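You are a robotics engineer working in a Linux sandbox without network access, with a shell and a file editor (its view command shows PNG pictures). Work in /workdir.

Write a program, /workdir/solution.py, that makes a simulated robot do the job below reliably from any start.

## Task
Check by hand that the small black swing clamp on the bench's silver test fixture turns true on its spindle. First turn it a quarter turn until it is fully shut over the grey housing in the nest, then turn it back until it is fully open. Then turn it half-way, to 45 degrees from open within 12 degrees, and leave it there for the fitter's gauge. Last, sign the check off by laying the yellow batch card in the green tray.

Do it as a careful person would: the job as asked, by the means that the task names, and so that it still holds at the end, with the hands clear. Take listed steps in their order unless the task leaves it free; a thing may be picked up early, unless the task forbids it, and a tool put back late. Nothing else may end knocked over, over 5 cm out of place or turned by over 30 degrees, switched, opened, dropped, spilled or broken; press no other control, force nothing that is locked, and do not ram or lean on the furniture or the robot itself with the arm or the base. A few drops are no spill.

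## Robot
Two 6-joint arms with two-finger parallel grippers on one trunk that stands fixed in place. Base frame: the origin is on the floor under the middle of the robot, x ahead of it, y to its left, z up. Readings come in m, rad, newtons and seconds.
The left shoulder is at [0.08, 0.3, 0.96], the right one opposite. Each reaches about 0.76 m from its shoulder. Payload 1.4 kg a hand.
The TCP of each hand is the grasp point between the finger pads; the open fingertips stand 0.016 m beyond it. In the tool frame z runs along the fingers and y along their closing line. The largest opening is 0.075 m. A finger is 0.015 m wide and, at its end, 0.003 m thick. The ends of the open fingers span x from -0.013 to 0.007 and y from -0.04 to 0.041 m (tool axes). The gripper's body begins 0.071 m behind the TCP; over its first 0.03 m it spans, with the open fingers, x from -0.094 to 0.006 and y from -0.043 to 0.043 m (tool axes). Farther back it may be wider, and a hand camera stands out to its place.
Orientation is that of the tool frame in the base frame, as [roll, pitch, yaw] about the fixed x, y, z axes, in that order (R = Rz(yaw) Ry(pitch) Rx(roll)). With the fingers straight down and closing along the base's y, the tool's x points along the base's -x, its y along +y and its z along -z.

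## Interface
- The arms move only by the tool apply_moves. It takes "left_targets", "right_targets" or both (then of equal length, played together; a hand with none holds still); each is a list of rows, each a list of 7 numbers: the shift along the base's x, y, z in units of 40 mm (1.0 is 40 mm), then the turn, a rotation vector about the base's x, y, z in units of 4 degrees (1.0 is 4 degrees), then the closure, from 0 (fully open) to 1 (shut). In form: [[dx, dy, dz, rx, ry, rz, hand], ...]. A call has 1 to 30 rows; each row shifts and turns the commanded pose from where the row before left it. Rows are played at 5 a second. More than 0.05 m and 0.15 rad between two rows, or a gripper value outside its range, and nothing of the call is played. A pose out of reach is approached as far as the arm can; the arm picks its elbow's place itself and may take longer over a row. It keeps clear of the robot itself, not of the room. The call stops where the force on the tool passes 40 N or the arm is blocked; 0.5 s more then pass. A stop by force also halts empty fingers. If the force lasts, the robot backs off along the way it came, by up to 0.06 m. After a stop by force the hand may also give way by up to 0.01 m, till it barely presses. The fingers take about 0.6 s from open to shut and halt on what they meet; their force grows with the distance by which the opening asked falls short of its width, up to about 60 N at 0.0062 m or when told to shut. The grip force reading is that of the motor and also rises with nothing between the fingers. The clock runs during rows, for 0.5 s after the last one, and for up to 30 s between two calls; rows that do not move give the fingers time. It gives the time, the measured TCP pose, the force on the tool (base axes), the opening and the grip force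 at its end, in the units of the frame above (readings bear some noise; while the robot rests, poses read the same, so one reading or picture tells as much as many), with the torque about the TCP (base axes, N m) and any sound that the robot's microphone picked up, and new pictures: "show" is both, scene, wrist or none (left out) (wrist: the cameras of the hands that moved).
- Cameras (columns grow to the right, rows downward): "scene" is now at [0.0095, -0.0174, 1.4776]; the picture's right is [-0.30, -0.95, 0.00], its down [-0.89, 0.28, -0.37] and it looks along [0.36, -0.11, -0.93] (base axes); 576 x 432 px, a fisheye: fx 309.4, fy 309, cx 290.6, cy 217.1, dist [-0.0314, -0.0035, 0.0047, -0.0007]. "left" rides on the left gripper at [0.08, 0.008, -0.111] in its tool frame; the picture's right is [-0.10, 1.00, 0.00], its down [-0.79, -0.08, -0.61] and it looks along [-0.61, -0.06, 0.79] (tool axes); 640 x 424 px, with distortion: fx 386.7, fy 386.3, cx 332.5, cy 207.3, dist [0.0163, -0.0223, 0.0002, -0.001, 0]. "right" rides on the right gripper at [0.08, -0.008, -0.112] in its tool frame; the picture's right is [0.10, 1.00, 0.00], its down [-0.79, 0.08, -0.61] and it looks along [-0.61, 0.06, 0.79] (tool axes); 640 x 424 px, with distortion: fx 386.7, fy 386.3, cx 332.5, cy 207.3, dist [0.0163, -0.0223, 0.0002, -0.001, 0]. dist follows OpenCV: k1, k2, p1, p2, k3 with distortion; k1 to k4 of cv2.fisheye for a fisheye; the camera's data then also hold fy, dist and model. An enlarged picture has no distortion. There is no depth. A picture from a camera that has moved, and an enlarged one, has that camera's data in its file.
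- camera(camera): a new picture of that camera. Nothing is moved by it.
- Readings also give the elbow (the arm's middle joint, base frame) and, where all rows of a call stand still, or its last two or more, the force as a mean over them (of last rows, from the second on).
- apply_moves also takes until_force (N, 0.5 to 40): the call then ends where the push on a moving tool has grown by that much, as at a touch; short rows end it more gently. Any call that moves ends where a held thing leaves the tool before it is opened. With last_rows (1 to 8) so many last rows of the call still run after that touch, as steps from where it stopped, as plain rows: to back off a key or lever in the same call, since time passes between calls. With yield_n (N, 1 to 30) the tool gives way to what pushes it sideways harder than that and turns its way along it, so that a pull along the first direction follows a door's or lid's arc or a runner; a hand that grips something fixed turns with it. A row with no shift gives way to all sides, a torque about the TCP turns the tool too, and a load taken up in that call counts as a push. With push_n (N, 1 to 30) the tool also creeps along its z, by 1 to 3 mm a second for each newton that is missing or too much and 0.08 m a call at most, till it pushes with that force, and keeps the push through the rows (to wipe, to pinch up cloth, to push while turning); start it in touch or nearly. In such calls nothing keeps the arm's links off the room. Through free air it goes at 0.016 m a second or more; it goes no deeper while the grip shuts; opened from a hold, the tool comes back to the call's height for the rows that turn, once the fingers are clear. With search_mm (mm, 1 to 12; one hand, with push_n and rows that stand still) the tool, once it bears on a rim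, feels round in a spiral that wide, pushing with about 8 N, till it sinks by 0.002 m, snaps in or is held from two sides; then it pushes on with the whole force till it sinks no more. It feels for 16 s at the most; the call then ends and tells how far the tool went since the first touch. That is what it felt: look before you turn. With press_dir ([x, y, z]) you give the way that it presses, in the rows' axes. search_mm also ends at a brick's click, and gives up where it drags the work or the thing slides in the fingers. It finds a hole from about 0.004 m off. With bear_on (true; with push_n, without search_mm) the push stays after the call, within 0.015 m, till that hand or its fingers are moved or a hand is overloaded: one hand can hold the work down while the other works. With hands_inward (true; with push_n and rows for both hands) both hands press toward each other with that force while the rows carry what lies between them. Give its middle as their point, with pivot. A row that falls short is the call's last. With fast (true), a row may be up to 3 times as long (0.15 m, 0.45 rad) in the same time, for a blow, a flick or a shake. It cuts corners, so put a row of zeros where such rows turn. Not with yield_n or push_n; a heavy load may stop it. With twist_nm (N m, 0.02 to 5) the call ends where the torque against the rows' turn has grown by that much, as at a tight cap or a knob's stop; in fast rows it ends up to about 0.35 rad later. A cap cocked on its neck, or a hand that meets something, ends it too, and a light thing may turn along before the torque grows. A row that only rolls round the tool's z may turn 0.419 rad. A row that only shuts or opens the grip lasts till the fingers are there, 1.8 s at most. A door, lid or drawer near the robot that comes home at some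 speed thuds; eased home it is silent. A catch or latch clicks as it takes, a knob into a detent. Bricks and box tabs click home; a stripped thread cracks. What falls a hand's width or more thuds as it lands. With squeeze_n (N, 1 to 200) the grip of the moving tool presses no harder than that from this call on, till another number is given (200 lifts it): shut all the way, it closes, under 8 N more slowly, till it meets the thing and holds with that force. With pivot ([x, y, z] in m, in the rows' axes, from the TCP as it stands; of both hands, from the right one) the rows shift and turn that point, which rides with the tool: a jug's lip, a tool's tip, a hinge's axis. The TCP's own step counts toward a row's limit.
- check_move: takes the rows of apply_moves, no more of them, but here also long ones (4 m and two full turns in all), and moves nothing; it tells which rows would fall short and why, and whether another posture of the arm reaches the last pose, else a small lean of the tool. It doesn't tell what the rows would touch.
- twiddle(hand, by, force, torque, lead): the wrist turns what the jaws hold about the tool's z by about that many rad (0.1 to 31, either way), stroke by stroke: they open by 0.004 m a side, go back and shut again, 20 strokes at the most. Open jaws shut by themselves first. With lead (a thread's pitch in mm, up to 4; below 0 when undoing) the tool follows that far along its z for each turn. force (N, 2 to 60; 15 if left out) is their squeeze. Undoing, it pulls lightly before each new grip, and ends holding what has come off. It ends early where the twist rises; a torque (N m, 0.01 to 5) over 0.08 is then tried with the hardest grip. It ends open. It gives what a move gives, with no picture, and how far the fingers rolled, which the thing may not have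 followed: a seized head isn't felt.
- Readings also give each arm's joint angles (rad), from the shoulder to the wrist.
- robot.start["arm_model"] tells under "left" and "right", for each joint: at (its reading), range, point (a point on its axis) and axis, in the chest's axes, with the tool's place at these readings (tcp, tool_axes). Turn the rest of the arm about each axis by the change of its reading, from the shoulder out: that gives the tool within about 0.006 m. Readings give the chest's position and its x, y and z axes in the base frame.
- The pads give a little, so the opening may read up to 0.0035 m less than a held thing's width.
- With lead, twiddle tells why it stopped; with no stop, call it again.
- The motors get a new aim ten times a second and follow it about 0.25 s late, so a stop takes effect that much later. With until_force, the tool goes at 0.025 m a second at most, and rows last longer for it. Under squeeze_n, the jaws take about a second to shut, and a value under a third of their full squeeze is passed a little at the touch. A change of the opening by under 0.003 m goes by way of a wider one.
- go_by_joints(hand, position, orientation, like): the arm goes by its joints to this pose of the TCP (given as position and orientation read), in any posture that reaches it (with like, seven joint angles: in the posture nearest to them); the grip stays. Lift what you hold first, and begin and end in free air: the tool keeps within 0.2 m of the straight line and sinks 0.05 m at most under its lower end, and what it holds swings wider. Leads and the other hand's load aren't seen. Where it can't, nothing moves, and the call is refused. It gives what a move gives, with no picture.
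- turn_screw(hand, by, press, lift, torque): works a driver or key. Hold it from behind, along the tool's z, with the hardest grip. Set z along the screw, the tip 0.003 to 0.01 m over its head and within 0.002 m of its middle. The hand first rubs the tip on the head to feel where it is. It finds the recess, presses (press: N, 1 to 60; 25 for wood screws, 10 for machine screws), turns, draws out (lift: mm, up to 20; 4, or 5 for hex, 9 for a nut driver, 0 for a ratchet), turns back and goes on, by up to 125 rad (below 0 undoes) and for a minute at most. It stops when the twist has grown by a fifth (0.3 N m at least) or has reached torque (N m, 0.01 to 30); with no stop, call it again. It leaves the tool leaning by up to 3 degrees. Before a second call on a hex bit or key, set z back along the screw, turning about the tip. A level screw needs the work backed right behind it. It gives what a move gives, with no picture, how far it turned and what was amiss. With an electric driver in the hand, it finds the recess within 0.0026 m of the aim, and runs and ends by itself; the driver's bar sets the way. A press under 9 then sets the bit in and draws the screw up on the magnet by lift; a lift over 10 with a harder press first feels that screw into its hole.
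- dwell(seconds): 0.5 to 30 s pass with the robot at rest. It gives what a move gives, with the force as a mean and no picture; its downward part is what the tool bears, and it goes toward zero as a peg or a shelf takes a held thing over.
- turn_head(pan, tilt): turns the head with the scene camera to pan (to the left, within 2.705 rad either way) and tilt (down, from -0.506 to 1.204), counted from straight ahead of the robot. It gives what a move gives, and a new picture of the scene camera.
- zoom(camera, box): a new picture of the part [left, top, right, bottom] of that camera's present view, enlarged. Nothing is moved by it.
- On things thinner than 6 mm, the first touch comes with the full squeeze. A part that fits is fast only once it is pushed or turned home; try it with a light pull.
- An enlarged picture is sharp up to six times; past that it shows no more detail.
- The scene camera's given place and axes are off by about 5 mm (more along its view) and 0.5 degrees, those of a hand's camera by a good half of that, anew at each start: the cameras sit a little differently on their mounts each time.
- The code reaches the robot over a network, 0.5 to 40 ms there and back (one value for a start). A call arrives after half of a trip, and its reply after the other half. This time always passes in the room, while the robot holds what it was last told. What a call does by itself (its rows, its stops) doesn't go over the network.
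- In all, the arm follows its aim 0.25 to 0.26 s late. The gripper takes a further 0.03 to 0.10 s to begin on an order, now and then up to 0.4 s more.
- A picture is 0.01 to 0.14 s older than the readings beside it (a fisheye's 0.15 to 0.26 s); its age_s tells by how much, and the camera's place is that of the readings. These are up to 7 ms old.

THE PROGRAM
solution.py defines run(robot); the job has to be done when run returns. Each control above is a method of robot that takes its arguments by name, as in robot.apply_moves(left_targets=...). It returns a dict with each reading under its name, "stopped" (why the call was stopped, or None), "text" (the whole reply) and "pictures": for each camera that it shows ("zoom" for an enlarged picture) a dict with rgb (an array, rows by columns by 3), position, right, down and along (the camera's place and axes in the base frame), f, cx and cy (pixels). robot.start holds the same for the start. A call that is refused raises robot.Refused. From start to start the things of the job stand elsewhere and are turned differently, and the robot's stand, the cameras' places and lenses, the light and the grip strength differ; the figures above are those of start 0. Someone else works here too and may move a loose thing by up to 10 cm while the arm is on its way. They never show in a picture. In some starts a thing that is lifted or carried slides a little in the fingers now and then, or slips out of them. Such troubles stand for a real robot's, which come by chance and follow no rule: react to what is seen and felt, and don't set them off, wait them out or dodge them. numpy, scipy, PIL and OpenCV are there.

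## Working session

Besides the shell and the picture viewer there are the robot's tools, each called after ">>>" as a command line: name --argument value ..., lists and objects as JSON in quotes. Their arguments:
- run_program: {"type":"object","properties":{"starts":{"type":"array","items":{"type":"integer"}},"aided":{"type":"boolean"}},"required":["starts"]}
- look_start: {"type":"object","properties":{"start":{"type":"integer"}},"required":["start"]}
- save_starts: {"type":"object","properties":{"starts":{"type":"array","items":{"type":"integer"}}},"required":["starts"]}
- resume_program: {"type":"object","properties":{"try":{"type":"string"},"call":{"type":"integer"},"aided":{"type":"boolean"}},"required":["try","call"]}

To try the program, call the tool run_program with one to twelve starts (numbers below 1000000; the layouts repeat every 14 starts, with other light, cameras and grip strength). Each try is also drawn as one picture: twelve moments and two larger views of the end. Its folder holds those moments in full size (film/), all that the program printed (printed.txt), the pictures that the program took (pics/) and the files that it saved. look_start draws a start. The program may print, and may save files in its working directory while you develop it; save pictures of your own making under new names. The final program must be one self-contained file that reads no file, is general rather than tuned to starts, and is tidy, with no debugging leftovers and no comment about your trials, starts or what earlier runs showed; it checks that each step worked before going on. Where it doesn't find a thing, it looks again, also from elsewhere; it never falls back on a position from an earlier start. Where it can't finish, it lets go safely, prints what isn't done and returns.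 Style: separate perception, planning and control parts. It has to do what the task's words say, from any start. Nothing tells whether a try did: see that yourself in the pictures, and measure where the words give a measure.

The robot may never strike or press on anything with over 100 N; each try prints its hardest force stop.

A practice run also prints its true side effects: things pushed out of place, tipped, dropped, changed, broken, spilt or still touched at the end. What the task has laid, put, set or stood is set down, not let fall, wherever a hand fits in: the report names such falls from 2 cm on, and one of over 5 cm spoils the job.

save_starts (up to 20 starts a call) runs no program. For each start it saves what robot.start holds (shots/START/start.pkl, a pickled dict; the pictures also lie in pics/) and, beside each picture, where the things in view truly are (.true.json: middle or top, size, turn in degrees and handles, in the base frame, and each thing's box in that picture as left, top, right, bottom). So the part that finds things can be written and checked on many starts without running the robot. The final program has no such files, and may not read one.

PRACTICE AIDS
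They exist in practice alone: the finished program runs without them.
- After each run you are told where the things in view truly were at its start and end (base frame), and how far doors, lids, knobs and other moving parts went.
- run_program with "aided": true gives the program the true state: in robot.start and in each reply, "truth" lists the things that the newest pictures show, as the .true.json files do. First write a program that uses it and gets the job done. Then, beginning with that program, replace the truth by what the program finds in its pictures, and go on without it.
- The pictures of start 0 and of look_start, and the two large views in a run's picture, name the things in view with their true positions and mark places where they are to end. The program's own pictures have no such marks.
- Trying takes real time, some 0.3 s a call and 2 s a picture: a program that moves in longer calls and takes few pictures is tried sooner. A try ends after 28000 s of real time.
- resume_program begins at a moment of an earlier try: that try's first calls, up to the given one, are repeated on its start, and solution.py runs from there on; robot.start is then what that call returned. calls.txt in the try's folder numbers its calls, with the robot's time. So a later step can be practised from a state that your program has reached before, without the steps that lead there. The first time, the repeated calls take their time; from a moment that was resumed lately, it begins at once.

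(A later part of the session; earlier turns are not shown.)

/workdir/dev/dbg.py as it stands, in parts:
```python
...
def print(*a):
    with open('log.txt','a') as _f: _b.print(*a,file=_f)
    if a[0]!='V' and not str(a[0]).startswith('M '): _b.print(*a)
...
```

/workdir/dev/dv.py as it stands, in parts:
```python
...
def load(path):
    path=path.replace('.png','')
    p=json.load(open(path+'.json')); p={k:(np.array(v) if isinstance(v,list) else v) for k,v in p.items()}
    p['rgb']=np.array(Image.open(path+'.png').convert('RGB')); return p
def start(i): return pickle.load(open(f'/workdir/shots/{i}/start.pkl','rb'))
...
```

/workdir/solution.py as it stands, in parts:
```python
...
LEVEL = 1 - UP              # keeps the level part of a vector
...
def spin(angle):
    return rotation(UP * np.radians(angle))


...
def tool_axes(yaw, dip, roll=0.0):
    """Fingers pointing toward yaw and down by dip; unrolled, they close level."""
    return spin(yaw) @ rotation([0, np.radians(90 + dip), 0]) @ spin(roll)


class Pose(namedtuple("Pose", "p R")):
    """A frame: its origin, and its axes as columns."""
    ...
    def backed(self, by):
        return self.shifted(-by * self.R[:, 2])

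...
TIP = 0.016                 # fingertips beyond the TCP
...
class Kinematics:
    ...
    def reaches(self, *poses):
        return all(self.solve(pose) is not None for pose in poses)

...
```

```bash
cd /workdir/dev; cat p1_head.py p3_eyes.py
```

```text
"""Check the swing clamp on the test fixture by hand, then sign off with the batch card.

The clamp lies at the end of the arm's reach, so the hand comes in level and
turns it in strokes, holding its tab by the ends or by the faces. The card is
wider than the jaws and lies flat, so it is slid over the bench's edge, pinched
there and let down into the tray.

Lengths are in metres and angles in degrees, in the base frame unless noted.
"""
from collections import namedtuple
from contextlib import suppress
from itertools import product

import cv2
import numpy as np
from scipy.optimize import least_squares
from scipy.spatial.transform import Rotation


class Unfinished(Exception):
    """A step could not be done."""


# =============================================================================
# Geometry and the shapes of the things
# =============================================================================

UP = np.array([0.0, 0.0, 1.0])
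LEVEL = 1 - UP              # keeps the level part of a vector


def rotation(vector):
    return cv2.Rodrigues(np.asarray(vector, float))[0]


def turn_between(start, end):
    """Rotation vector (rad) that takes one set of axes to another."""
    return Rotation.from_matrix(end @ start.T).as_rotvec()


def spin(angle):
    return rotation(UP * np.radians(angle))


def bearing(vector):
    return np.degrees(np.arctan2(vector[1], vector[0]))


def wrap(angle, period=360.0):
    return (angle + period / 2) % period - period / 2


def tool_axes(yaw, dip, roll=0.0):
    """Fingers pointing toward yaw and down by dip; unrolled, they close level."""
    return spin(yaw) @ rotation([0, np.radians(90 + dip), 0]) @ spin(roll)


class Pose(namedtuple("Pose", "p R")):
    """A frame: its origin, and its axes as columns."""

    def place(self, points):
        return np.asarray(points) @ self.R.T + self.p

    def local(self, points):
        return (np.asarray(points) - self.p) @ self.R

    def relative(self, other):
        return Pose(self.local(other.p), self.R.T @ other.R)

    def shifted(self, by):
        return Pose(self.p + by, self.R)

    def backed(self, by):
        return self.shifted(-by * self.R[:, 2])

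    def swung(self, centre, angle):
        return Pose(centre + spin(angle) @ (self.p - centre), spin(angle) @ self.R)

    @property
    def heading(self):
        return bearing(self.R[:, 0])

    @property
    def tilt(self):
        return np.degrees(np.arccos(min(1.0, abs(self.R[2, 2]))))


def rectangle(size, z=0.0):
    return np.array([(i * size[0] / 2, j * size[1] / 2, z)
                     for i, j in ((1, 1), (-1, 1), (-1, -1), (1, -1))])


def drum(x, radius, low, high):
    return np.array([(x + radius * np.cos(a), radius * np.sin(a), z)
                     for a in np.arange(24) * np.pi / 12 for z in (low, high)])


def bevelled(low, high, bevel):
    corners = np.array([(i, j, k) for i in (0, 1) for j in (0, 1) for k in (0, 1)])
    return np.vstack([np.where(corners, high - inset, low + inset)
                      for inset in bevel * (1 - np.eye(3))])


JAW_SPAN = 0.075            # largest opening
TIP = 0.016                 # fingertips beyond the TCP
CARD_SIZE = (0.127, 0.076)
TRAY_SIZE = (0.26, 0.19)
TRAY_HEIGHT, TRAY_FLOOR, TRAY_WALL = 0.045, 0.005, 0.008
CLAMP_ABOVE_BENCH = 0.165   # top of the clamp's post
CLAMP_LIFT = 0.010          # of the open clamp's arm above the post
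CLAMP_STROKE = 0.008        # by which it sinks as it shuts
TAB_MIDDLE, TAB_LENGTH, TAB_THICKNESS = 0.008, 0.040, 0.008
OPEN, HALF_WAY, SHUT = 0.0, 45.0, 90.0

# A model is a list of convex parts, each a colour and its vertices.
CARD = [("yellow", rectangle(CARD_SIZE))]
TRAY = [("green", np.vstack([rectangle(TRAY_SIZE, TRAY_HEIGHT),
                             rectangle(np.subtract(TRAY_SIZE, 0.012))]))]


def clamp_lift(angle):
    return CLAMP_LIFT - CLAMP_STROKE * np.clip(angle / SHUT, 0, 1)


def clamp_model(angle):
    """The clamp at this angle from open: origin on top of its post, x along its arm."""
    z = clamp_lift(angle)
    tab = bevelled(np.array([TAB_MIDDLE - TAB_LENGTH / 2, -TAB_THICKNESS / 2, z + 0.008]),
                   np.array([TAB_MIDDLE + TAB_LENGTH / 2, TAB_THICKNESS / 2, z + 0.0315]), 0.0015)
    arm = np.array([(x, side * half, z + h)
                    for x, half in ((-0.012, 0.010), (0.028, 0.010), (0.054, 0.007))
                    for side in (-1, 1) for h in (0, 0.009)])
    return [("black", tab), ("silver", arm),
            ("black", drum(0, 0.0055, 0, z)), ("silver", drum(0, 0.009, -0.024, 0)),
            ("yellow", drum(0.044, 0.0045, z - 0.0035, z)),
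            ("yellow", drum(0.044, 0.004, z + 0.009, z + 0.012))]


def finger_model(opening, colour="black"):
    """The ends of both fingers, in the tool frame."""
    end = ((0.005, 0, TIP), (0.005, 0.002, TIP), (-0.008, 0, TIP),
           (0.007, 0, -0.008), (0.007, 0.006, -0.008), (-0.024, 0, -0.008))
    return [(colour, np.array([(x, side * (opening / 2 + y), z) for x, y, z in end]))
            for side in (-1, 1)]


Survey = namedtuple("Survey", "card tray edge")


class Eyes:
    """What the head camera finds."""

    BENCH_VIEWS = ((0.0, 0.85), (0.45, 0.85), (-0.45, 0.85), (0.0, 0.55), (0.0, 1.15))
    CLAMP_VIEWS = ((0.25, 0.6), (0.65, 0.6), (-0.15, 0.6), (-0.55, 0.6), (0.25, 0.35))

    def __init__(self, robot):
        self.robot = robot
        self.view = self.picture = self.gains = self.bench = None

    def look(self, view=None):
        """A new picture, from another head position if one is given."""
        if view in (None, self.view):
            reply = self.robot.camera(camera="scene")
        else:
            self.robot.turn_head(pan=view[0], tilt=view[1])
            self.robot.dwell(seconds=0.5)
            self.view, reply = view, self.robot.camera(camera="scene")
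        self.gains = white_balance(reply["pictures"]["scene"])
        self.picture = balanced(reply["pictures"]["scene"], self.gains)

    def zoom(self, point, half):
        rows, columns = self.picture["rgb"].shape[:2]
        u, v = np.clip(project(self.picture, point)[0], half, [columns - half, rows - half])
        box = [int(side) for side in (u - half, v - half, u + half, v + half)]
        return balanced(self.robot.zoom(camera="scene", box=box)["pictures"]["zoom"], self.gains)

    def survey(self):
        """Card, tray and bench edge, each None if not seen; the best of several views."""
        surveys = []
        for view in self.BENCH_VIEWS:
            self.look(view)
            surveys.append(self.survey_view())
            card, tray, edge = surveys[-1]
            if card and tray and (edge or lies_in(card, tray)):
                return surveys[-1]
        self.look(self.BENCH_VIEWS[0])
        return max(surveys, key=lambda survey: sum(map(bool, survey)))

    def lying_card(self):
        """The card if the newest picture shows it lying flat, as it never is in the fingers."""
        card = self.survey_view().card
        return card if card and card.tilt < 8 and card.p[2] < self.bench + 0.025 else None

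    def survey_view(self):
        # Until the things' sizes have told the bench's height, the chest's stands in for it.
        plane = level(self.robot.start["chest position"][2] if self.bench is None else self.bench)
        card = edge = None
        for guess in rectangles(self.picture, "yellow", plane, CARD_SIZE, 0.4)[:3]:
            rough = fit(self.picture, CARD, guess, tilt=2, reaches=(8, 5, 3, 2)).pose
            close = self.zoom(rough.p - [0.06, 0, 0], 105)
            match = fit(close, CARD, rough, tilt=6)
            if match.quality > 0.55:
                card = match.pose
                if card.tilt < 5:
                    card = fit(close, CARD, Pose(card.p, spin(card.heading)), tilt=0.3, reaches=(3, 2)).pose
                    edge = bench_edge(close, card)
                    if self.bench is None:
                        self.bench = card.p[2]
                break
        return Survey(card, self.tray() if self.bench is not None else None, edge)

    def tray(self, last=None):
        """The tray in the newest picture, which may show only a part of it."""
        guesses = [pose.shifted(-UP * height) for height in TRAY_HEIGHT * np.array([0.6, 0.8, 1.0])
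                   for pose in rectangles(self.picture, "green", level(self.bench + height), TRAY_SIZE, 0.35)]
        if last:
            guesses += search(self.picture, TRAY, variants(self.picture, last, range(-30, 31, 6)), 60)
        matches = [fit(self.picture, TRAY, guess, tilt=0.3, place=(0.1, 0.1, 0.0005)) for guess in guesses]
        best = max(matches, key=lambda match: match.quality, default=Match(None, 0))
        return best.pose if best.quality > 0.45 else None

    def tray_has_moved(self, tray):
        """Whether green shows beside the tray's outline in the newest picture, however much is hidden."""
        rim = cv2.convexHull(project(self.picture, tray.place(TRAY[0][1])).astype(np.float32))[:, 0]
        beyond = [outside_by(rim, blob) for blob in blobs(self.picture, "green")]
        return any(distances.min() < 25 and distances.max() > 5 for distances in beyond)

    def card_near(self, card):
        """The card on the bench near where it last lay, though partly hidden; or None."""
        close = self.zoom(card.p, 70)
        guess = search(close, CARD, variants(close, card, (-8, -4, 0, 4, 8)), 120)[0]
        match = fit(close, CARD, slid_onto(card, close, guess), tilt=0.05, place=(0.1, 0.1, 0.0001))
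        return match.pose if match.quality > 0.35 else None

    def hand_near(self, hand, opening):
        """The hand's pose, set right on the level by its upper fingertip; or None."""
        finger = max(finger_model(opening, "colourless"), key=lambda part: hand.place(part[1])[:, 2].mean())
        close = self.zoom(hand.place(finger[1][0]), 60)
        guess = slid_onto(level(hand.p[2]), close, search(close, [finger], [hand], 50, blur=1.5)[0])
        match = fit(close, [finger], guess, tilt=0.1, heading=0.1, place=(0.002, 0.002, 0.0001), reaches=(3, 2))
        return match.pose if match.quality > 0.25 else None

    def held_card(self, hand, held):
        """The card if it sticks out from between these fingertips, else None.

        held is its last known pose in the tool frame.
        """
        expected = Pose(hand.place(held.p), hand.R @ held.R)
        close = self.zoom(expected.p, 80)
        guesses = search(close, CARD, variants(close, expected, range(-20, 21, 5)), 60)
        guesses += rectangles(close, "yellow", expected, CARD_SIZE, 0.3)[:1]
        matches = [fit(close, CARD, slid_onto(expected, close, guess), tilt=4, place=(0.1, 0.1, 0.002))
                   for guess in guesses]
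        card, quality = max(matches, key=lambda match: match.quality)
        tips = card.local(hand.backed(-TIP).p)
        return card if quality > 0.5 and outside_by(CARD[0][1][:, :2], tips[:2]) < 0.012 else None

    def find_clamp(self):
        """The open clamp: its post's top, and the heading of its arm."""
        model, plane = clamp_model(OPEN), level(self.bench + CLAMP_ABOVE_BENCH)
        for view in self.CLAMP_VIEWS:
            self.look(view)
            middle = spin(np.degrees(view[0])) @ [0.72, 0, 0] + plane.p
            wide = self.zoom(middle, 100)
            guesses = variants(wide, Pose(middle, spin(-90)), (-20, -10, 0, 10, 20))
            for spot in search(wide, model, guesses, 280, blur=1.5, count=3):
                spot = slid_onto(plane, wide, spot)
                close = self.zoom(spot.p, 48)
                guess = search(close, model, variants(close, spot, range(-20, 21, 5), (0.96, 1, 1.04)), 30)[0]
                match = fit(close, model, guess, tilt=0.3, place=(0.015, 0.015, 0.008))
                if match.quality > 0.65:
                    return match.pose
        return None

    def clamp_angle(self, open_clamp):
        """How far the clamp is turned from the pose in which it was found open, or None."""
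        close = self.zoom(open_clamp.p, 48)
        matches = []
        for angle in (0, 15, 30, 45, 60, 75, 90):
            model = clamp_model(angle)
            guess = search(close, model, variants(close, open_clamp, (angle - 5, angle, angle + 5)), 6)[0]
            matches.append(fit(close, model, guess, tilt=0.1, place=(0.001,) * 3, reaches=(5, 3, 2)))
        best = max(matches, key=lambda match: match.quality)
        model = clamp_model(wrap(best.pose.heading - open_clamp.heading))
        best = fit(close, model, best.pose, tilt=0.1, place=(0.001,) * 3, reaches=(3, 2, 2))
        return wrap(best.pose.heading - open_clamp.heading) if best.quality > 0.5 else None


class HandCamera:
    """Finds things in the frame of the arm's own readings, whose errors then cancel."""

    def __init__(self, robot, arm):
        self.robot, self.arm = robot, arm
        self.offset, self.quality = np.zeros(3), 0.4
        self.calibrate(robot.start["pictures"][arm.side])

    def calibrate(self, picture):
        """Learn how the camera sits on its mount from the clearest view of the open fingertips."""
        if self.arm.width > 0.03:
            model, hand = finger_model(self.arm.width), self.arm.pose
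            match = fit(picture, model, search(picture, model, [hand], 24)[0],
                        tilt=0.1, heading=0.1, place=(0.004,) * 3, reaches=(4, 3, 2, 2))
            if match.quality > self.quality:
                self.offset, self.quality = hand.local(match.pose.p), match.quality

    def take(self):
        picture = self.robot.camera(camera=self.arm.side)["pictures"][self.arm.side]
        self.calibrate(picture)
        return dict(picture, position=picture["position"] - self.arm.pose.R @ self.offset)

    def find(self, model, expected, within, least):
        """The thing's pose if it is seen within this distance of where it is expected, else None."""
        picture = self.take()
        span = min(int(picture["f"] * within / np.linalg.norm(expected.p - picture["position"])), 140)
        guesses = []
        for distance in (0.9, 0.95, 1, 1.05, 1.1):
            turned = variants(picture, expected, (-8, 0, 8), (distance,))
            guesses += search(picture, model, turned, span, blur=2.5, count=2)
        matches = [fit(picture, model, guess, tilt=4, reaches=(10, 8, 6, 4, 3, 2, 2)) for guess in guesses]
        likely = [match for match in matches if match.quality > least and match.pose.tilt < 12
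                  and np.linalg.norm(match.pose.p - expected.p) < within
                  and abs(wrap(match.pose.heading - expected.heading)) < 15]
        return max(likely, key=lambda match: match.quality).pose if likely else None

    def sees_held_card(self):
        """Whether a yellow sliver runs out from between the shut fingertips."""
        picture = self.take()
        line = project(picture, self.arm.pose.place([(0, 0, TIP + z) for z in np.arange(0.004, 0.04, 0.002)]))
        grey, yellow, _ = colour_layers(picture, 0.6)
        across = line[:, None] + np.arange(-20, 21)[:, None] * [1, 0]
        profiles = sample(yellow / (grey + 20), across)
        return np.median(profiles.max(1) - np.maximum(profiles[:, 0], profiles[:, -1])) > 0.12


def tray_margin(points, tray):
    """How far points lie within the tray's walls, seen from above."""
    return -outside_by(rectangle(TRAY_SIZE)[:, :2], tray.local(points)[..., :2]) - TRAY_WALL


def lies_in(card, tray):
    return tray_margin(card.place(CARD[0][1]), tray).min() > -0.008 and card.p[2] < tray.p[2] + 0.03
```

```bash
cd /workdir/dev; cat dbg.py mk.sh ed.py; ls ../runs | tail -30; cat ../runs/035_start114/printed.txt | head -30
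```

```text
# ---- development wrapper
import time as _time, builtins as _b
def print(*a):
    with open('log.txt','a') as _f: _b.print(*a,file=_f)
    if a[0]!='V' and not str(a[0]).startswith('M '): _b.print(*a)
_MODE = "@MODE@"
class _Spy:
    def __init__(s, robot):
        s._r=robot; s.start=robot.start; s.Refused=robot.Refused
    def __getattr__(s, name):
        f=getattr(s._r,name)
        def g(**kw):
            import sys
            key=[k for k in kw if k.endswith('_targets')]
            if _MODE=='fine' and key and len(kw[key[0]])>4 and sys._getframe(2).f_code.co_name=='lay':
                rows=kw[key[0]]; arm=sys._getframe(1).f_locals['self']
                for i in range(0,len(rows),4):
                    r=f(**dict(kw,**{key[0]:rows[i:i+4]}))
                    tr={t['name']:t for t in r.get('truth',[])}; sd=arm.side
                    R=Rotation.from_euler('xyz',r[sd+'_orientation']).as_matrix()
                    print('M fine',r[sd+'_position'],'dip%.0f'%np.degrees(np.arcsin(-R[2,2])),'F',np.round(r[sd+'_contact_force']).astype(int).tolist(),'w',r[sd+'_width'],r['stopped'] or '',[tr[n].get(k) for n in tr if n=='batch card' for k in('centre','yaw','tilt')])
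                    if r['stopped']: break
                return r
            r=f(**kw)
            if name=='apply_moves':
                import sys
                fr=sys._getframe(1); names=[]
                arm=fr.f_locals.get('self')
                while fr and len(names)<5: names.append(fr.f_code.co_name); fr=fr.f_back
                names=[n for n in names if n not in('follow','move','shift','put_in_tray','run','_run','check_clamp')]
                side=arm.side; p=np.array(r[side+'_position']); R=Rotation.from_euler('xyz',r[side+'_orientation']).as_matrix()
                tr={t['name']:t for t in r.get('truth',[])}; ex=''
                if 'test fixture clamp' in tr and p[0]>.6: ex+=' ang %.1f'%tr['test fixture clamp']['now']
                elif 'batch card' in tr: ex+=' card %s %s %s'%tuple(tr['batch card'].get(k) for k in('centre','yaw','tilt'))
                print('M %.0f'%r['t'],side[0],'<'.join(names[:2]),np.round(p,3).tolist(),'yaw%.0f'%bearing(R[:,2]),'e',np.round((p-arm.command.p)*1e3).astype(int).tolist(),'F',np.round(r[side+'_contact_force']).astype(int).tolist(),'Tz',r[side+'_wrist_torque'][2],'w',r[side+'_width'],'el%.2f'%r[side+'_joint angles'][3],r.get('heard',''),r['stopped'] or '',[l for l in r['text'].splitlines() if 'as far as' in l] or '',ex)
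            return r
        return g
def _fmt(v):
    if isinstance(v,Pose): return '(%.3f %.3f %.3f h%.1f t%.1f)'%(*v.p,v.heading,v.tilt)
    if isinstance(v,(tuple,list)): return '['+' '.join(map(_fmt,v))+']'
    if isinstance(v,np.ndarray): return str(np.round(v,3).tolist())
    if isinstance(v,float): return '%.3f'%v
    return str(v)
_q=[]
_fit=fit
def fit(*a,**k):
    m=_fit(*a,**k); _q.append(round(float(m.quality),2)); return m
def _wrap(owner,name,post=lambda v,a:v):
    f=owner[name] if isinstance(owner,dict) else getattr(owner,name)
    def g(*a,**k):
        _q.clear(); t=_time.process_time(); v=f(*a,**k); print('V',name,_fmt(post(v,a)),'q',_q[-4:],'cpu%.1f'%(_time.process_time()-t)); return v
    if isinstance(owner,dict): owner[name]=g
    else: setattr(owner,name,g)
for _n in('survey','tray','card_near','hand_near','held_card','find_clamp','clamp_angle'): _wrap(Eyes,_n)
_wrap(HandCamera,'find',lambda v,a:(v,np.round(a[0].offset*1e3,1),a[0].quality))
_wrap(HandCamera,'sees_held_card'); _wrap(Eyes,'tray_has_moved')
for _n in('grip_range','plan_stroke','plan_pick'): _wrap(globals(),_n)
_wrap(globals(),'plan_lay',lambda v,a:(v and (v.path[0][0].p,bearing(v.path[0][0].R[:,2]),v.room),a[1].p[[0,2]],bearing(a[1].R[[2,0],0])))
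_cl=CardHands.check_load
def _check(s,arm,*a):
    arm.camera.sees_held_card(); return _cl(s,arm,*a)
CardHands.check_load=_check
_hn=Eyes.hand_near
def _hand(s,hand,o):
    v=_hn(s,hand,o); print('V','miss',v and np.round((v.p-hand.p)*1e3)); return v
Eyes.hand_near=_hand
if _MODE in('card','fine'):
    def check_clamp(*a): pass
if _MODE=='clamp':
    CardHands.put_in_tray=lambda s:None
_run=run
def run(robot): _run(_Spy(robot))
#!/bin/bash
cd /workdir/dev
cat p1_head.py p2_see.py p3_eyes.py p4_plan.py p5_ctl.py > /workdir/solution.py
[ -n "$1" ] && sed "s/@MODE@/$1/" dbg.py >> /workdir/solution.py
python3 -m py_compile /workdir/solution.py
def sub(f,a,b):
    f='/workdir/dev/'+f
    s=open(f).read(); assert s.count(a)==1,(f,a,s.count(a)); open(f,'w').write(s.replace(a,b))
def between(f,a,b,new):
    f='/workdir/dev/'+f
    s=open(f).read(); assert s.count(a)==1,(f,a,s.count(a)); i=s.index(a); j=s.index(b,i) if b else len(s); open(f,'w').write(s[:i]+new+s[j:])
031_start103
031_start110
032_start101
032_start103
032_start33
032_start4
033_start101
033_start103
033_start16
033_start4
033_start49
033_start68
034_start103
034_start110
034_start31
034_start36
034_start40
034_start66
035_start112
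035_start113
035_start114
035_start115
035_start116
035_start117
035_start118
035_start119
035_start120
035_start121
035_start122
035_start124
The clamp stands at 90 degrees from open.
The clamp stands at 0 degrees from open.
The clamp stands at 45 degrees from open.
Stopped, as the card is out of reach. Not done: lay the card in the tray.
```

```bash
cd /workdir/runs; for d in 033_start16 033_start4 033_start49 033_start68; do echo == $d; grep -E "press|drag|card_near|slide" $d/log.txt | head -32 | cut -c1-190; done
```

```text
== 033_start16
M 16 r travel<slide [0.537, -0.284, 1.022] yaw6 e [-23, -263, 50] F [-3, 0, -2] Tz 0.02 w 0.0499 el0.95     card [0.534, -0.011, 0.88] -122.0 0
M 20 r travel<slide [0.559, -0.022, 0.976] yaw34 e [-1, -1, 4] F [-7, -4, -2] Tz -0.03 w 0.0499 el0.58     card [0.534, -0.011, 0.88] -122.0 0
M 22 r slide [0.56, -0.021, 0.926] yaw34 e [0, 1, -6] F [-7, -4, -3] Tz 0.03 w 0.0232 el0.85     card [0.599, 0.055, 0.88] -122.0 0
M 39 l travel<slide [0.55, 0.343, 1.017] yaw0 e [-72, 288, 48] F [-12, 0, -5] Tz 0.0 w 0.0499 el1.06     card [0.599, 0.055, 0.88] -122.0 0
M 44 l travel<slide [0.622, 0.058, 0.974] yaw-29 e [-1, 2, 5] F [-8, 4, -3] Tz 0.03 w 0.0499 el0.73     ang 0.0
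M 46 l slide [0.621, 0.057, 0.919] yaw-29 e [-2, 1, -10] F [0, 1, -2] Tz -0.01 w 0.0232 el0.94     ang 0.0
M 47 l reach<slide [0.617, 0.053, 0.916] yaw-29 e [-1, 1, -10] F [6, -3, 0] Tz -0.02 w 0.0 el1.00     ang 0.0
V card_near (0.606 0.050 0.868 h58.1 t0.2) q [0.86] cpu0.1
M 49 l reach<press [0.617, 0.053, 0.906] yaw-29 e [0, 1, -9] F [8, -3, 1] Tz -0.03 w 0.0 el1.05     ang 0.0
M 50 l press<slide [0.619, 0.052, 0.905] yaw-29 e [1, 0, -5] F [7, -3, 1] Tz -0.02 w 0.0 el1.06     ang 0.0
M 51 l press<slide [0.62, 0.052, 0.905] yaw-29 e [3, 0, -1] F [8, -2, 2] Tz 0.0 w 0.0 el1.07     ang 0.0
M 53 l press<slide [0.638, 0.044, 0.903] yaw-29 e [20, -8, 31] F [5, -2, 5] Tz 0.03 w 0.0 el1.14     ang 0.0
V card_near (0.613 0.047 0.868 h58.2 t0.2) q [0.74] cpu0.1
M 55 l drag<slide [0.6, 0.048, 0.903] yaw-28 e [22, -5, 27] F [6, -2, 3] Tz -0.03 w 0.0 el1.42     card [0.574, 0.066, 0.88] -116.0 0
V card_near (0.582 0.060 0.868 h64.4 t0.2) q [0.69] cpu0.1
M 57 l drag<slide [0.558, 0.045, 0.904] yaw-29 e [20, -6, 23] F [8, -3, 2] Tz -0.03 w 0.0 el1.62     card [0.542, 0.081, 0.88] -121.0 0
V card_near (0.549 0.076 0.868 h59.4 t0.2) q [0.63] cpu0.1
M 59 l drag<slide [0.518, 0.04, 0.904] yaw-28 e [20, -5, 20] F [6, -3, 2] Tz -0.05 w 0.0 el1.79     card [0.52, 0.095, 0.88] -130.0 0
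V card_near (0.527 0.090 0.868 h50.6 t0.2) q [0.42] cpu0.1
M 62 l drag<slide [0.476, 0.031, 0.904] yaw-29 e [17, -6, 17] F [6, -2, 2] Tz -0.04 w 0.0 el1.93     card [0.504, 0.103, 0.88] -138.0 0
V card_near None q [0.12] cpu0.2
M 64 l drag<slide [0.437, 0.023, 0.904] yaw-28 e [17, -4, 15] F [5, -2, 1] Tz 0.0 w 0.0 el2.04     card [0.501, 0.105, 0.88] -140.0 0
V card_near None q [0.11] cpu0.2
M 66 l drag<slide [0.396, 0.012, 0.904] yaw-29 e [15, -5, 13] F [4, -3, 0] Tz -0.04 w 0.0 el2.13     card [0.501, 0.105, 0.88] -140.0 0
V card_near None q [0.2] cpu0.1
M 68 l drag<slide [0.356, 0.002, 0.905] yaw-29 e [13, -6, 11] F [4, -2, -2] Tz -0.08 w 0.0 el2.20     card [0.501, 0.105, 0.88] -140.0 0
V card_near None q [0.12] cpu0.2
M 70 l drag<slide [0.35, 0.001, 0.905] yaw-28 e [13, -6, 11] F [4, -3, 1] Tz -0.06 w 0.0 el2.21     card [0.501, 0.105, 0.88] -140.0 0
V card_near None q [0.1] cpu0.2
M 71 l slide [0.352, 0.002, 0.904] yaw-28 e [3, 1, 10] F [-4, 4, 2] Tz 0.05 w 0.0 el2.18     card [0.501, 0.105, 0.88] -140.0 0
M 73 l slide [0.349, 0.001, 0.943] yaw-29 e [0, 1, -6] F [0, -2, -3] Tz 0.04 w 0.0 el2.04     card [0.501, 0.105, 0.88] -140.0 0
M 90 l travel<slide [0.538, 0.119, 0.977] yaw-27 e [0, 1, 5] F [-7, 2, -3] Tz 0.04 w 0.0496 el0.76     card [0.501, 0.105, 0.88] -140.0 0
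== 033_start4
M 24 l travel<slide [0.558, 0.1, 0.988] yaw-26 e [-2, 2, 3] F [-6, 3, -2] Tz 0.01 w 0.05 el0.65     card [0.533, 0.107, 0.88] -44.0 0
M 26 l slide [0.56, 0.1, 0.939] yaw-26 e [1, 2, -6] F [-8, 3, -2] Tz 0.02 w 0.023 el0.92     card [0.533, 0.107, 0.88] -44.0 0
M 28 l reach<slide [0.558, 0.109, 0.91] yaw-26 e [-1, -1, -7] F [6, -3, 1] Tz 0.04 w 0.0 el1.09     card [0.533, 0.107, 0.88] -44.0 0
V card_near (0.534 0.095 0.882 h136.1 t0.1) q [0.95] cpu0.1
M 30 l reach<press [0.56, 0.111, 0.9] yaw-26 e [-1, -2, -5] F [5, -2, 1] Tz 0.02 w 0.0 el1.15     card [0.533, 0.107, 0.88] -44.0 0
M 31 l press<slide [0.56, 0.111, 0.898] yaw-26 e [-2, -1, -4] F [5, -2, 1] Tz 0.07 w 0.0 el1.17     card [0.533, 0.107, 0.88] -44.0 0
M 32 l press<slide [0.56, 0.111, 0.896] yaw-26 e [-1, -2, -2] F [5, -2, 1] Tz 0.05 w 0.0 el1.18     card [0.534, 0.107, 0.88] -44.0 0
M 33 l press<slide [0.562, 0.11, 0.895] yaw-26 e [1, -2, 1] F [8, -3, 4] Tz 0.06 w 0.0 el1.18     card [0.536, 0.106, 0.88] -44.0 0
M 34 l press<slide [0.572, 0.107, 0.894] yaw-25 e [11, -6, 26] F [4, -3, 7] Tz 0.03 w 0.0 el1.23     card [0.547, 0.102, 0.88] -44.0 0
V card_near (0.548 0.090 0.882 h136.3 t0.1) q [0.88] cpu0.1
M 37 l drag<slide [0.546, 0.107, 0.894] yaw-25 e [25, -7, 22] F [6, -1, 4] Tz -0.04 w 0.0 el1.48     card [0.525, 0.105, 0.88] -44.0 0
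V card_near (0.526 0.093 0.882 h135.9 t0.1) q [0.85] cpu0.1
M 39 l drag<slide [0.503, 0.11, 0.894] yaw-25 e [22, -5, 18] F [6, -1, 3] Tz -0.05 w 0.0 el1.70     card [0.486, 0.107, 0.88] -46.0 0
V card_near (0.487 0.095 0.882 h134.5 t0.1) q [0.83] cpu0.1
M 41 l drag<slide [0.461, 0.109, 0.894] yaw-25 e [20, -5, 15] F [5, -1, 2] Tz -0.02 w 0.0 el1.87     card [0.451, 0.107, 0.88] -47.0 0
V card_near (0.452 0.095 0.881 h133.3 t0.1) q [0.79] cpu0.1
M 44 l drag<slide [0.419, 0.108, 0.894] yaw-26 e [18, -6, 12] F [5, 0, 2] Tz -0.03 w 0.0 el2.02     card [0.419, 0.106, 0.88] -47.0 0
V card_near (0.420 0.094 0.881 h133.1 t0.1) q [0.7] cpu0.1
M 46 l drag<slide [0.378, 0.109, 0.894] yaw-26 e [16, -6, 11] F [5, -2, 2] Tz -0.02 w 0.0 el2.17     card [0.39, 0.106, 0.88] -47.0 0
V card_near (0.391 0.095 0.881 h133.5 t0.1) q [0.63] cpu0.1
M 48 l drag<slide [0.342, 0.108, 0.894] yaw-26 e [15, -7, 11] F [4, -2, 1] Tz -0.02 w 0.0 el2.28     card [0.363, 0.106, 0.88] -46.0 0
V card_near (0.364 0.094 0.881 h133.8 t0.1) q [0.58] cpu0.1
M 49 l slide [0.348, 0.105, 0.894] yaw-26 e [7, -4, 11] F [-3, 3, 3] Tz 0.05 w 0.0 el2.23     card [0.368, 0.102, 0.88] -46.0 0
M 51 l slide [0.34, 0.11, 0.934] yaw-25 e [-1, 1, -5] F [-2, 1, -3] Tz 0.01 w 0.0 el2.08     card [0.367, 0.103, 0.88] -46.0 0
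M 66 l travel<slide [0.366, 0.094, 0.986] yaw-35 e [-3, 1, 0] F [-4, 3, -2] Tz 0.01 w 0.0506 el1.44     card [0.367, 0.103, 0.88] -46.0 0
M 68 l slide [0.37, 0.092, 0.949] yaw-34 e [1, -1, 2] F [4, -3, 3] Tz -0.06 w 0.0236 el1.58     card [0.367, 0.103, 0.88] -46.0 0
M 71 l reach<slide [0.366, 0.106, 0.91] yaw-33 e [1, -1, -1] F [5, -4, 0] Tz 0.03 w 0.0 el1.74     card [0.367, 0.103, 0.88] -46.0 0
V card_near (0.368 0.091 0.881 h133.8 t0.1) q [0.79] cpu0.1
M 74 l reach<press [0.368, 0.107, 0.903] yaw-35 e [1, -2, 1] F [1, -1, 1] Tz 0.02 w 0.0 el1.77     card [0.367, 0.103, 0.88] -46.0 0
M 74 l press<slide [0.368, 0.108, 0.899] yaw-35 e [0, -1, 1] F [3, -2, 0] Tz 0.0 w 0.0 el1.78     card [0.367, 0.103, 0.88] -46.0 0
M 76 l press<slide [0.368, 0.108, 0.897] yaw-35 e [1, -1, 4] F [1, -2, 2] Tz 0.02 w 0.0 el1.79     card [0.367, 0.103, 0.88] -46.0 0
M 76 l press<slide [0.368, 0.108, 0.896] yaw-35 e [1, -1, 7] F [3, -2, 6] Tz -0.01 w 0.0 el1.79     card [0.367, 0.103, 0.88] -46.0 0
== 033_start49
M 23 l travel<slide [0.568, 0.138, 0.999] yaw-21 e [1, 3, 3] F [-8, 2, -4] Tz 0.03 w 0.05 el0.63     card [0.531, 0.128, 0.88] 179.0 0
M 26 l slide [0.566, 0.137, 0.95] yaw-21 e [-2, 3, -5] F [-8, 3, -3] Tz 0.01 w 0.004 el0.94     card [0.531, 0.128, 0.88] 179.0 0
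M 28 l reach<slide [0.577, 0.127, 0.932] yaw-22 e [-1, 2, 8] F [-1, 0, 0] Tz -0.02 w 0.0 el0.98     card [0.531, 0.128, 0.88] 179.0 0
V card_near (0.528 0.132 0.892 h178.6 t0.2) q [1.0] cpu0.1
M 31 l reach<press [0.577, 0.126, 0.905] yaw-22 e [0, 1, 9] F [2, 1, 3] Tz -0.05 w 0.0 el1.04     card [0.531, 0.128, 0.88] 179.0 0
M 32 l press<slide [0.578, 0.126, 0.904] yaw-22 e [1, 1, 13] F [5, -1, 6] Tz -0.1 w 0.0 el1.04     card [0.532, 0.128, 0.88] 179.0 0
M 33 l press<slide [0.583, 0.124, 0.903] yaw-22 e [7, -1, 38] F [2, 0, 12] Tz -0.02 w 0.0 el1.10     card [0.539, 0.125, 0.88] 179.0 0
V card_near (0.535 0.129 0.892 h178.6 t0.2) q [0.95] cpu0.1
M 35 l drag<slide [0.572, 0.122, 0.905] yaw-19 e [36, -4, 36] F [5, 0, 5] Tz -0.04 w 0.0 el1.37     card [0.533, 0.124, 0.88] 179.0 0
V card_near (0.529 0.128 0.892 h178.6 t0.2) q [0.88] cpu0.1
M 37 l drag<slide [0.531, 0.12, 0.905] yaw-20 e [34, -6, 32] F [6, -2, 6] Tz -0.02 w 0.0 el1.59     card [0.496, 0.122, 0.88] 179.0 0
V card_near (0.493 0.126 0.892 h178.9 t0.2) q [0.87] cpu0.1
M 40 l drag<slide [0.49, 0.12, 0.905] yaw-21 e [33, -8, 28] F [5, 0, 6] Tz -0.05 w 0.0 el1.78     card [0.46, 0.122, 0.88] 180.0 0
V card_near (0.457 0.126 0.892 h179.4 t0.2) q [0.85] cpu0.1
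M 42 l drag<slide [0.448, 0.121, 0.905] yaw-21 e [32, -9, 25] F [5, 0, 5] Tz -0.09 w 0.0 el1.95     card [0.424, 0.122, 0.88] -180.0 0
V card_near (0.420 0.126 0.892 h-179.9 t0.2) q [0.82] cpu0.1
M 44 l drag<slide [0.405, 0.123, 0.905] yaw-22 e [28, -10, 22] F [5, 0, 5] Tz -0.08 w 0.0 el2.11     card [0.385, 0.124, 0.88] -179.0 0
V card_near (0.382 0.128 0.892 h-179.0 t0.2) q [0.8] cpu0.1
M 46 l drag<slide [0.366, 0.125, 0.905] yaw-22 e [28, -12, 22] F [3, 0, 5] Tz -0.01 w 0.0 el2.24     card [0.352, 0.125, 0.88] -178.0 0
V card_near (0.349 0.130 0.892 h-178.5 t0.2) q [0.77] cpu0.1
M 47 l drag<slide [0.361, 0.126, 0.905] yaw-22 e [28, -13, 22] F [4, -1, 4] Tz -0.07 w 0.0 el2.26     card [0.347, 0.126, 0.88] -178.0 0
V card_near (0.344 0.130 0.892 h-178.6 t0.2) q [0.77] cpu0.2
M 50 l slide [0.37, 0.123, 0.904] yaw-21 e [9, -3, 21] F [-5, 3, 9] Tz 0.06 w 0.0 el2.16     card [0.353, 0.123, 0.88] -178.0 0
M 52 l slide [0.36, 0.128, 0.943] yaw-21 e [-1, 2, -6] F [0, 0, -2] Tz -0.02 w 0.0 el2.00     card [0.352, 0.123, 0.88] -178.0 0
V card_near (0.348 0.127 0.894 h1.4 t0.1) q [0.9] cpu0.1
V card_near (0.348 0.127 0.894 h1.3 t0.1) q [0.82] cpu0.2
== 033_start68
M 17 l travel<slide [0.403, 0.055, 0.988] yaw-39 e [-3, 1, 3] F [-4, 4, -2] Tz -0.03 w 0.0499 el1.10     card [0.4, 0.052, 0.88] 59.0 0
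M 19 l slide [0.405, 0.054, 0.943] yaw-38 e [-1, 1, -1] F [2, -1, 0] Tz 0.04 w 0.0139 el1.29     card [0.4, 0.052, 0.88] 59.0 0
M 22 l reach<slide [0.408, 0.059, 0.912] yaw-37 e [-2, -2, 0] F [2, -2, 1] Tz 0.04 w 0.0 el1.41     card [0.4, 0.052, 0.88] 59.0 0
V card_near (0.396 0.051 0.879 h59.1 t0.1) q [0.83] cpu0.1
M 24 l reach<press [0.413, 0.061, 0.904] yaw-36 e [0, -2, 6] F [0, 0, 1] Tz 0.05 w 0.0 el1.44     card [0.4, 0.052, 0.88] 59.0 0
M 25 l press<slide [0.413, 0.061, 0.9] yaw-36 e [-1, -2, 6] F [0, 0, 1] Tz -0.03 w 0.0 el1.45     card [0.4, 0.052, 0.88] 59.0 0
M 26 l press<slide [0.413, 0.061, 0.897] yaw-36 e [0, -2, 7] F [0, 0, 2] Tz 0.04 w 0.0 el1.46     card [0.4, 0.052, 0.88] 59.0 0
M 27 l press<slide [0.413, 0.06, 0.896] yaw-36 e [0, -3, 9] F [1, 0, 4] Tz -0.01 w 0.0 el1.47     card [0.4, 0.052, 0.88] 59.0 0
M 28 l press<slide [0.413, 0.06, 0.895] yaw-36 e [0, -3, 13] F [3, -2, 7] Tz -0.03 w 0.0 el1.47     card [0.4, 0.052, 0.88] 59.0 0
M 29 l press<slide [0.413, 0.061, 0.894] yaw-36 e [0, -2, 27] F [2, -3, 12] Tz 0.02 w 0.0 el1.50     card [0.4, 0.052, 0.88] 59.0 0
V card_near (0.396 0.051 0.879 h59.1 t0.1) q [0.8] cpu0.2
M 31 l drag<slide [0.406, 0.058, 0.894] yaw-30 e [32, -5, 24] F [4, 0, 7] Tz -0.04 w 0.0 el1.67     card [0.397, 0.05, 0.88] 59.0 0
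V card_near (0.392 0.050 0.879 h59.1 t0.1) q [0.64] cpu0.1
M 33 l drag<slide [0.364, 0.053, 0.894] yaw-33 e [31, -12, 21] F [5, 0, 5] Tz -0.03 w 0.0 el1.82     card [0.359, 0.044, 0.88] 59.0 0
V card_near (0.355 0.043 0.879 h58.5 t0.1) q [0.62] cpu0.1
M 34 l drag<slide [0.355, 0.055, 0.894] yaw-34 e [31, -15, 21] F [4, -2, 8] Tz 0.0 w 0.0 el1.87     card [0.351, 0.046, 0.88] 59.0 0
V card_near (0.347 0.046 0.879 h58.3 t0.1) q [0.62] cpu0.2
M 36 l drag<slide [0.353, 0.057, 0.893] yaw-35 e [30, -17, 21] F [4, -1, 5] Tz -0.03 w 0.0 el1.88     card [0.349, 0.047, 0.88] 58.0 0
V card_near (0.345 0.047 0.879 h58.2 t0.1) q [0.62] cpu0.1
M 38 l slide [0.356, 0.056, 0.895] yaw-35 e [3, 0, 22] F [-5, 3, 8] Tz 0.04 w 0.0 el1.74     card [0.348, 0.047, 0.88] 58.0 0
M 40 l slide [0.352, 0.058, 0.935] yaw-36 e [-1, 1, -5] F [-1, 0, -2] Tz -0.02 w 0.0 el1.57     card [0.348, 0.048, 0.88] 58.0 0
V card_near (0.344 0.047 0.879 h58.1 t0.1) q [0.95] cpu0.1
V card_near (0.344 0.047 0.879 h58.1 t0.1) q [0.92] cpu0.2
```

```bash
cd /workdir/dev; cat t22.py | head -40; cat dv.py | head -30; cat > /tmp/r.py <<'E'
import pickle,sys
sys.path.insert(0,'/workdir')
from solution import *
s=pickle.load(open('/workdir/shots/0/start.pkl','rb'))
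k=Kinematics(s,'left')
for dip in (45,50,55,60):
  for h in (-0.02,0.0,0.05,0.07,0.09):
    r=0.4
    while k.reaches(Pose(k.shoulder*LEVEL+spin(-30)@[r,0,0.88+h],tool_axes(-30,dip)).backed(TIP)): r+=0.002
    print(dip,h,round(r,3),end=' | ')
  print()
E
python3 /tmp/r.py
```

```text
from dv import *
from multiprocessing import Pool
def job(n):
    rng=np.random.default_rng(n); i=n%14
    s=start(i); t=truth(i); K={k:Kinematics(s,k) for k in('left','right')}
    c=t['batch card']; tr=t['green pass tray']
    edge=Pose(np.array([.32,0,.88]),np.eye(3))
    while True:
        a=rng.uniform(0,2*np.pi); d=rng.uniform(.05,.1)*np.array([np.cos(a),np.sin(a),0]); which=rng.random()<.7
        card=Pose(np.array(c['centre'])+d*which,spin(c['yaw'])); tray=Pose(np.r_[tr['centre'][:2],.88]+d*(1-which),spin(tr['yaw']))
        if gap_to_tray(card,tray)>0.003 and overhang(card,edge)<0.02 and tray.p[0]>.37: break
    c0=card
    for step in range(4):
        r=[(*plan_pick(K[k],card,tray,edge),k) for k in K]
        e,sl,k=min(r,key=lambda a:a[0])
        if sl is None: return n,i,'NOPLAN',step,np.round(c0.p[:2],3),round(c0.heading),np.round(tray.p[:2],3),round(tray.heading),round(gap_to_tray(c0,tray),3)
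        if not sl: return n,i,'ok',step
        pt=press_point(card,edge,sl[0]); pp=[press_pose(K[k],pt,sl[0],tray) for k in K]
        if max(p[0] for p in pp)==0: return n,i,'NOPRESS',step,np.round(c0.p[:2],3),round(c0.heading),np.round(tray.p[:2],3),round(tray.heading),np.round(sl,2).tolist()
        card=card.shifted(sl[0])
    return n,i,'LOOP'
with Pool(2) as P: R=P.map(job,range(int(sys.argv[1])))
from collections import Counter
print(Counter((r[2],r[3]) for r in R))
for r in R:
    if r[2]!='ok': print(*r)
import pickle,json,glob,sys
from PIL import Image
for f in ('p1_head','p2_see','p3_eyes','p4_plan','p5_ctl'): exec(open('/workdir/dev/'+f+'.py').read())
def load(path):
    path=path.replace('.png','')
    p=json.load(open(path+'.json')); p={k:(np.array(v) if isinstance(v,list) else v) for k,v in p.items()}
    p['rgb']=np.array(Image.open(path+'.png').convert('RGB')); return p
def start(i): return pickle.load(open(f'/workdir/shots/{i}/start.pkl','rb'))
def truth(i): return {t['name']:t for c in('left','right','scene') for t in json.load(open(f'/workdir/shots/{i}/pics/000_{c}.true.json'))['things']}
def draw(pic,model,pose,k=2,size=None,flip=False):
    im=cv2.resize((255*(pic['rgb']/255.)**.75).astype(np.uint8),None,fx=k,fy=k,interpolation=cv2.INTER_CUBIC)
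    o=outline(pic,model,pose,3.)
    for q,s in zip(o.pixels,o.signs): cv2.circle(im,tuple(int(round((v+.5)*k-.5)) for v in q),1,[(0,255,255),(255,0,0),(255,0,255)][s],-1)
    if size:
        w,h=size;c=o.pixels.mean(0)*k if len(o.pixels) else (0,0)
        im=cv2.copyMakeBorder(im,h,h,w,w,cv2.BORDER_CONSTANT); u,v=int(c[0])+w,int(c[1])+h
        im=im[v-h//2:v+h//2,u-w//2:u+w//2]
    return im[::-1,::-1] if flip else im
def grid(ims,cols,name='a'):
    ims=list(ims)
    while len(ims)%cols: ims.append(ims[0]*0)
    Image.fromarray(np.vstack([np.hstack(ims[i:i+cols]) for i in range(0,len(ims),cols)])).save(f'/workdir/pics/{name}.png')
def tcp(s,side): return Pose(np.array(s[side+'_position']),Rotation.from_euler('xyz',s[side+'_orientation']).as_matrix())
45 -0.02 0.672 | 45 0.0 0.668 | 45 0.05 0.652 | 45 0.07 0.644 | 45 0.09 0.634 | 
50 -0.02 0.65 | 50 0.0 0.644 | 50 0.05 0.628 | 50 0.07 0.618 | 50 0.09 0.608 | 
55 -0.02 0.628 | 55 0.0 0.622 | 55 0.05 0.602 | 55 0.07 0.594 | 55 0.09 0.584 | 
60 -0.02 0.604 | 60 0.0 0.598 | 60 0.05 0.578 | 60 0.07 0.568 | 60 0.09 0.558 | 
```

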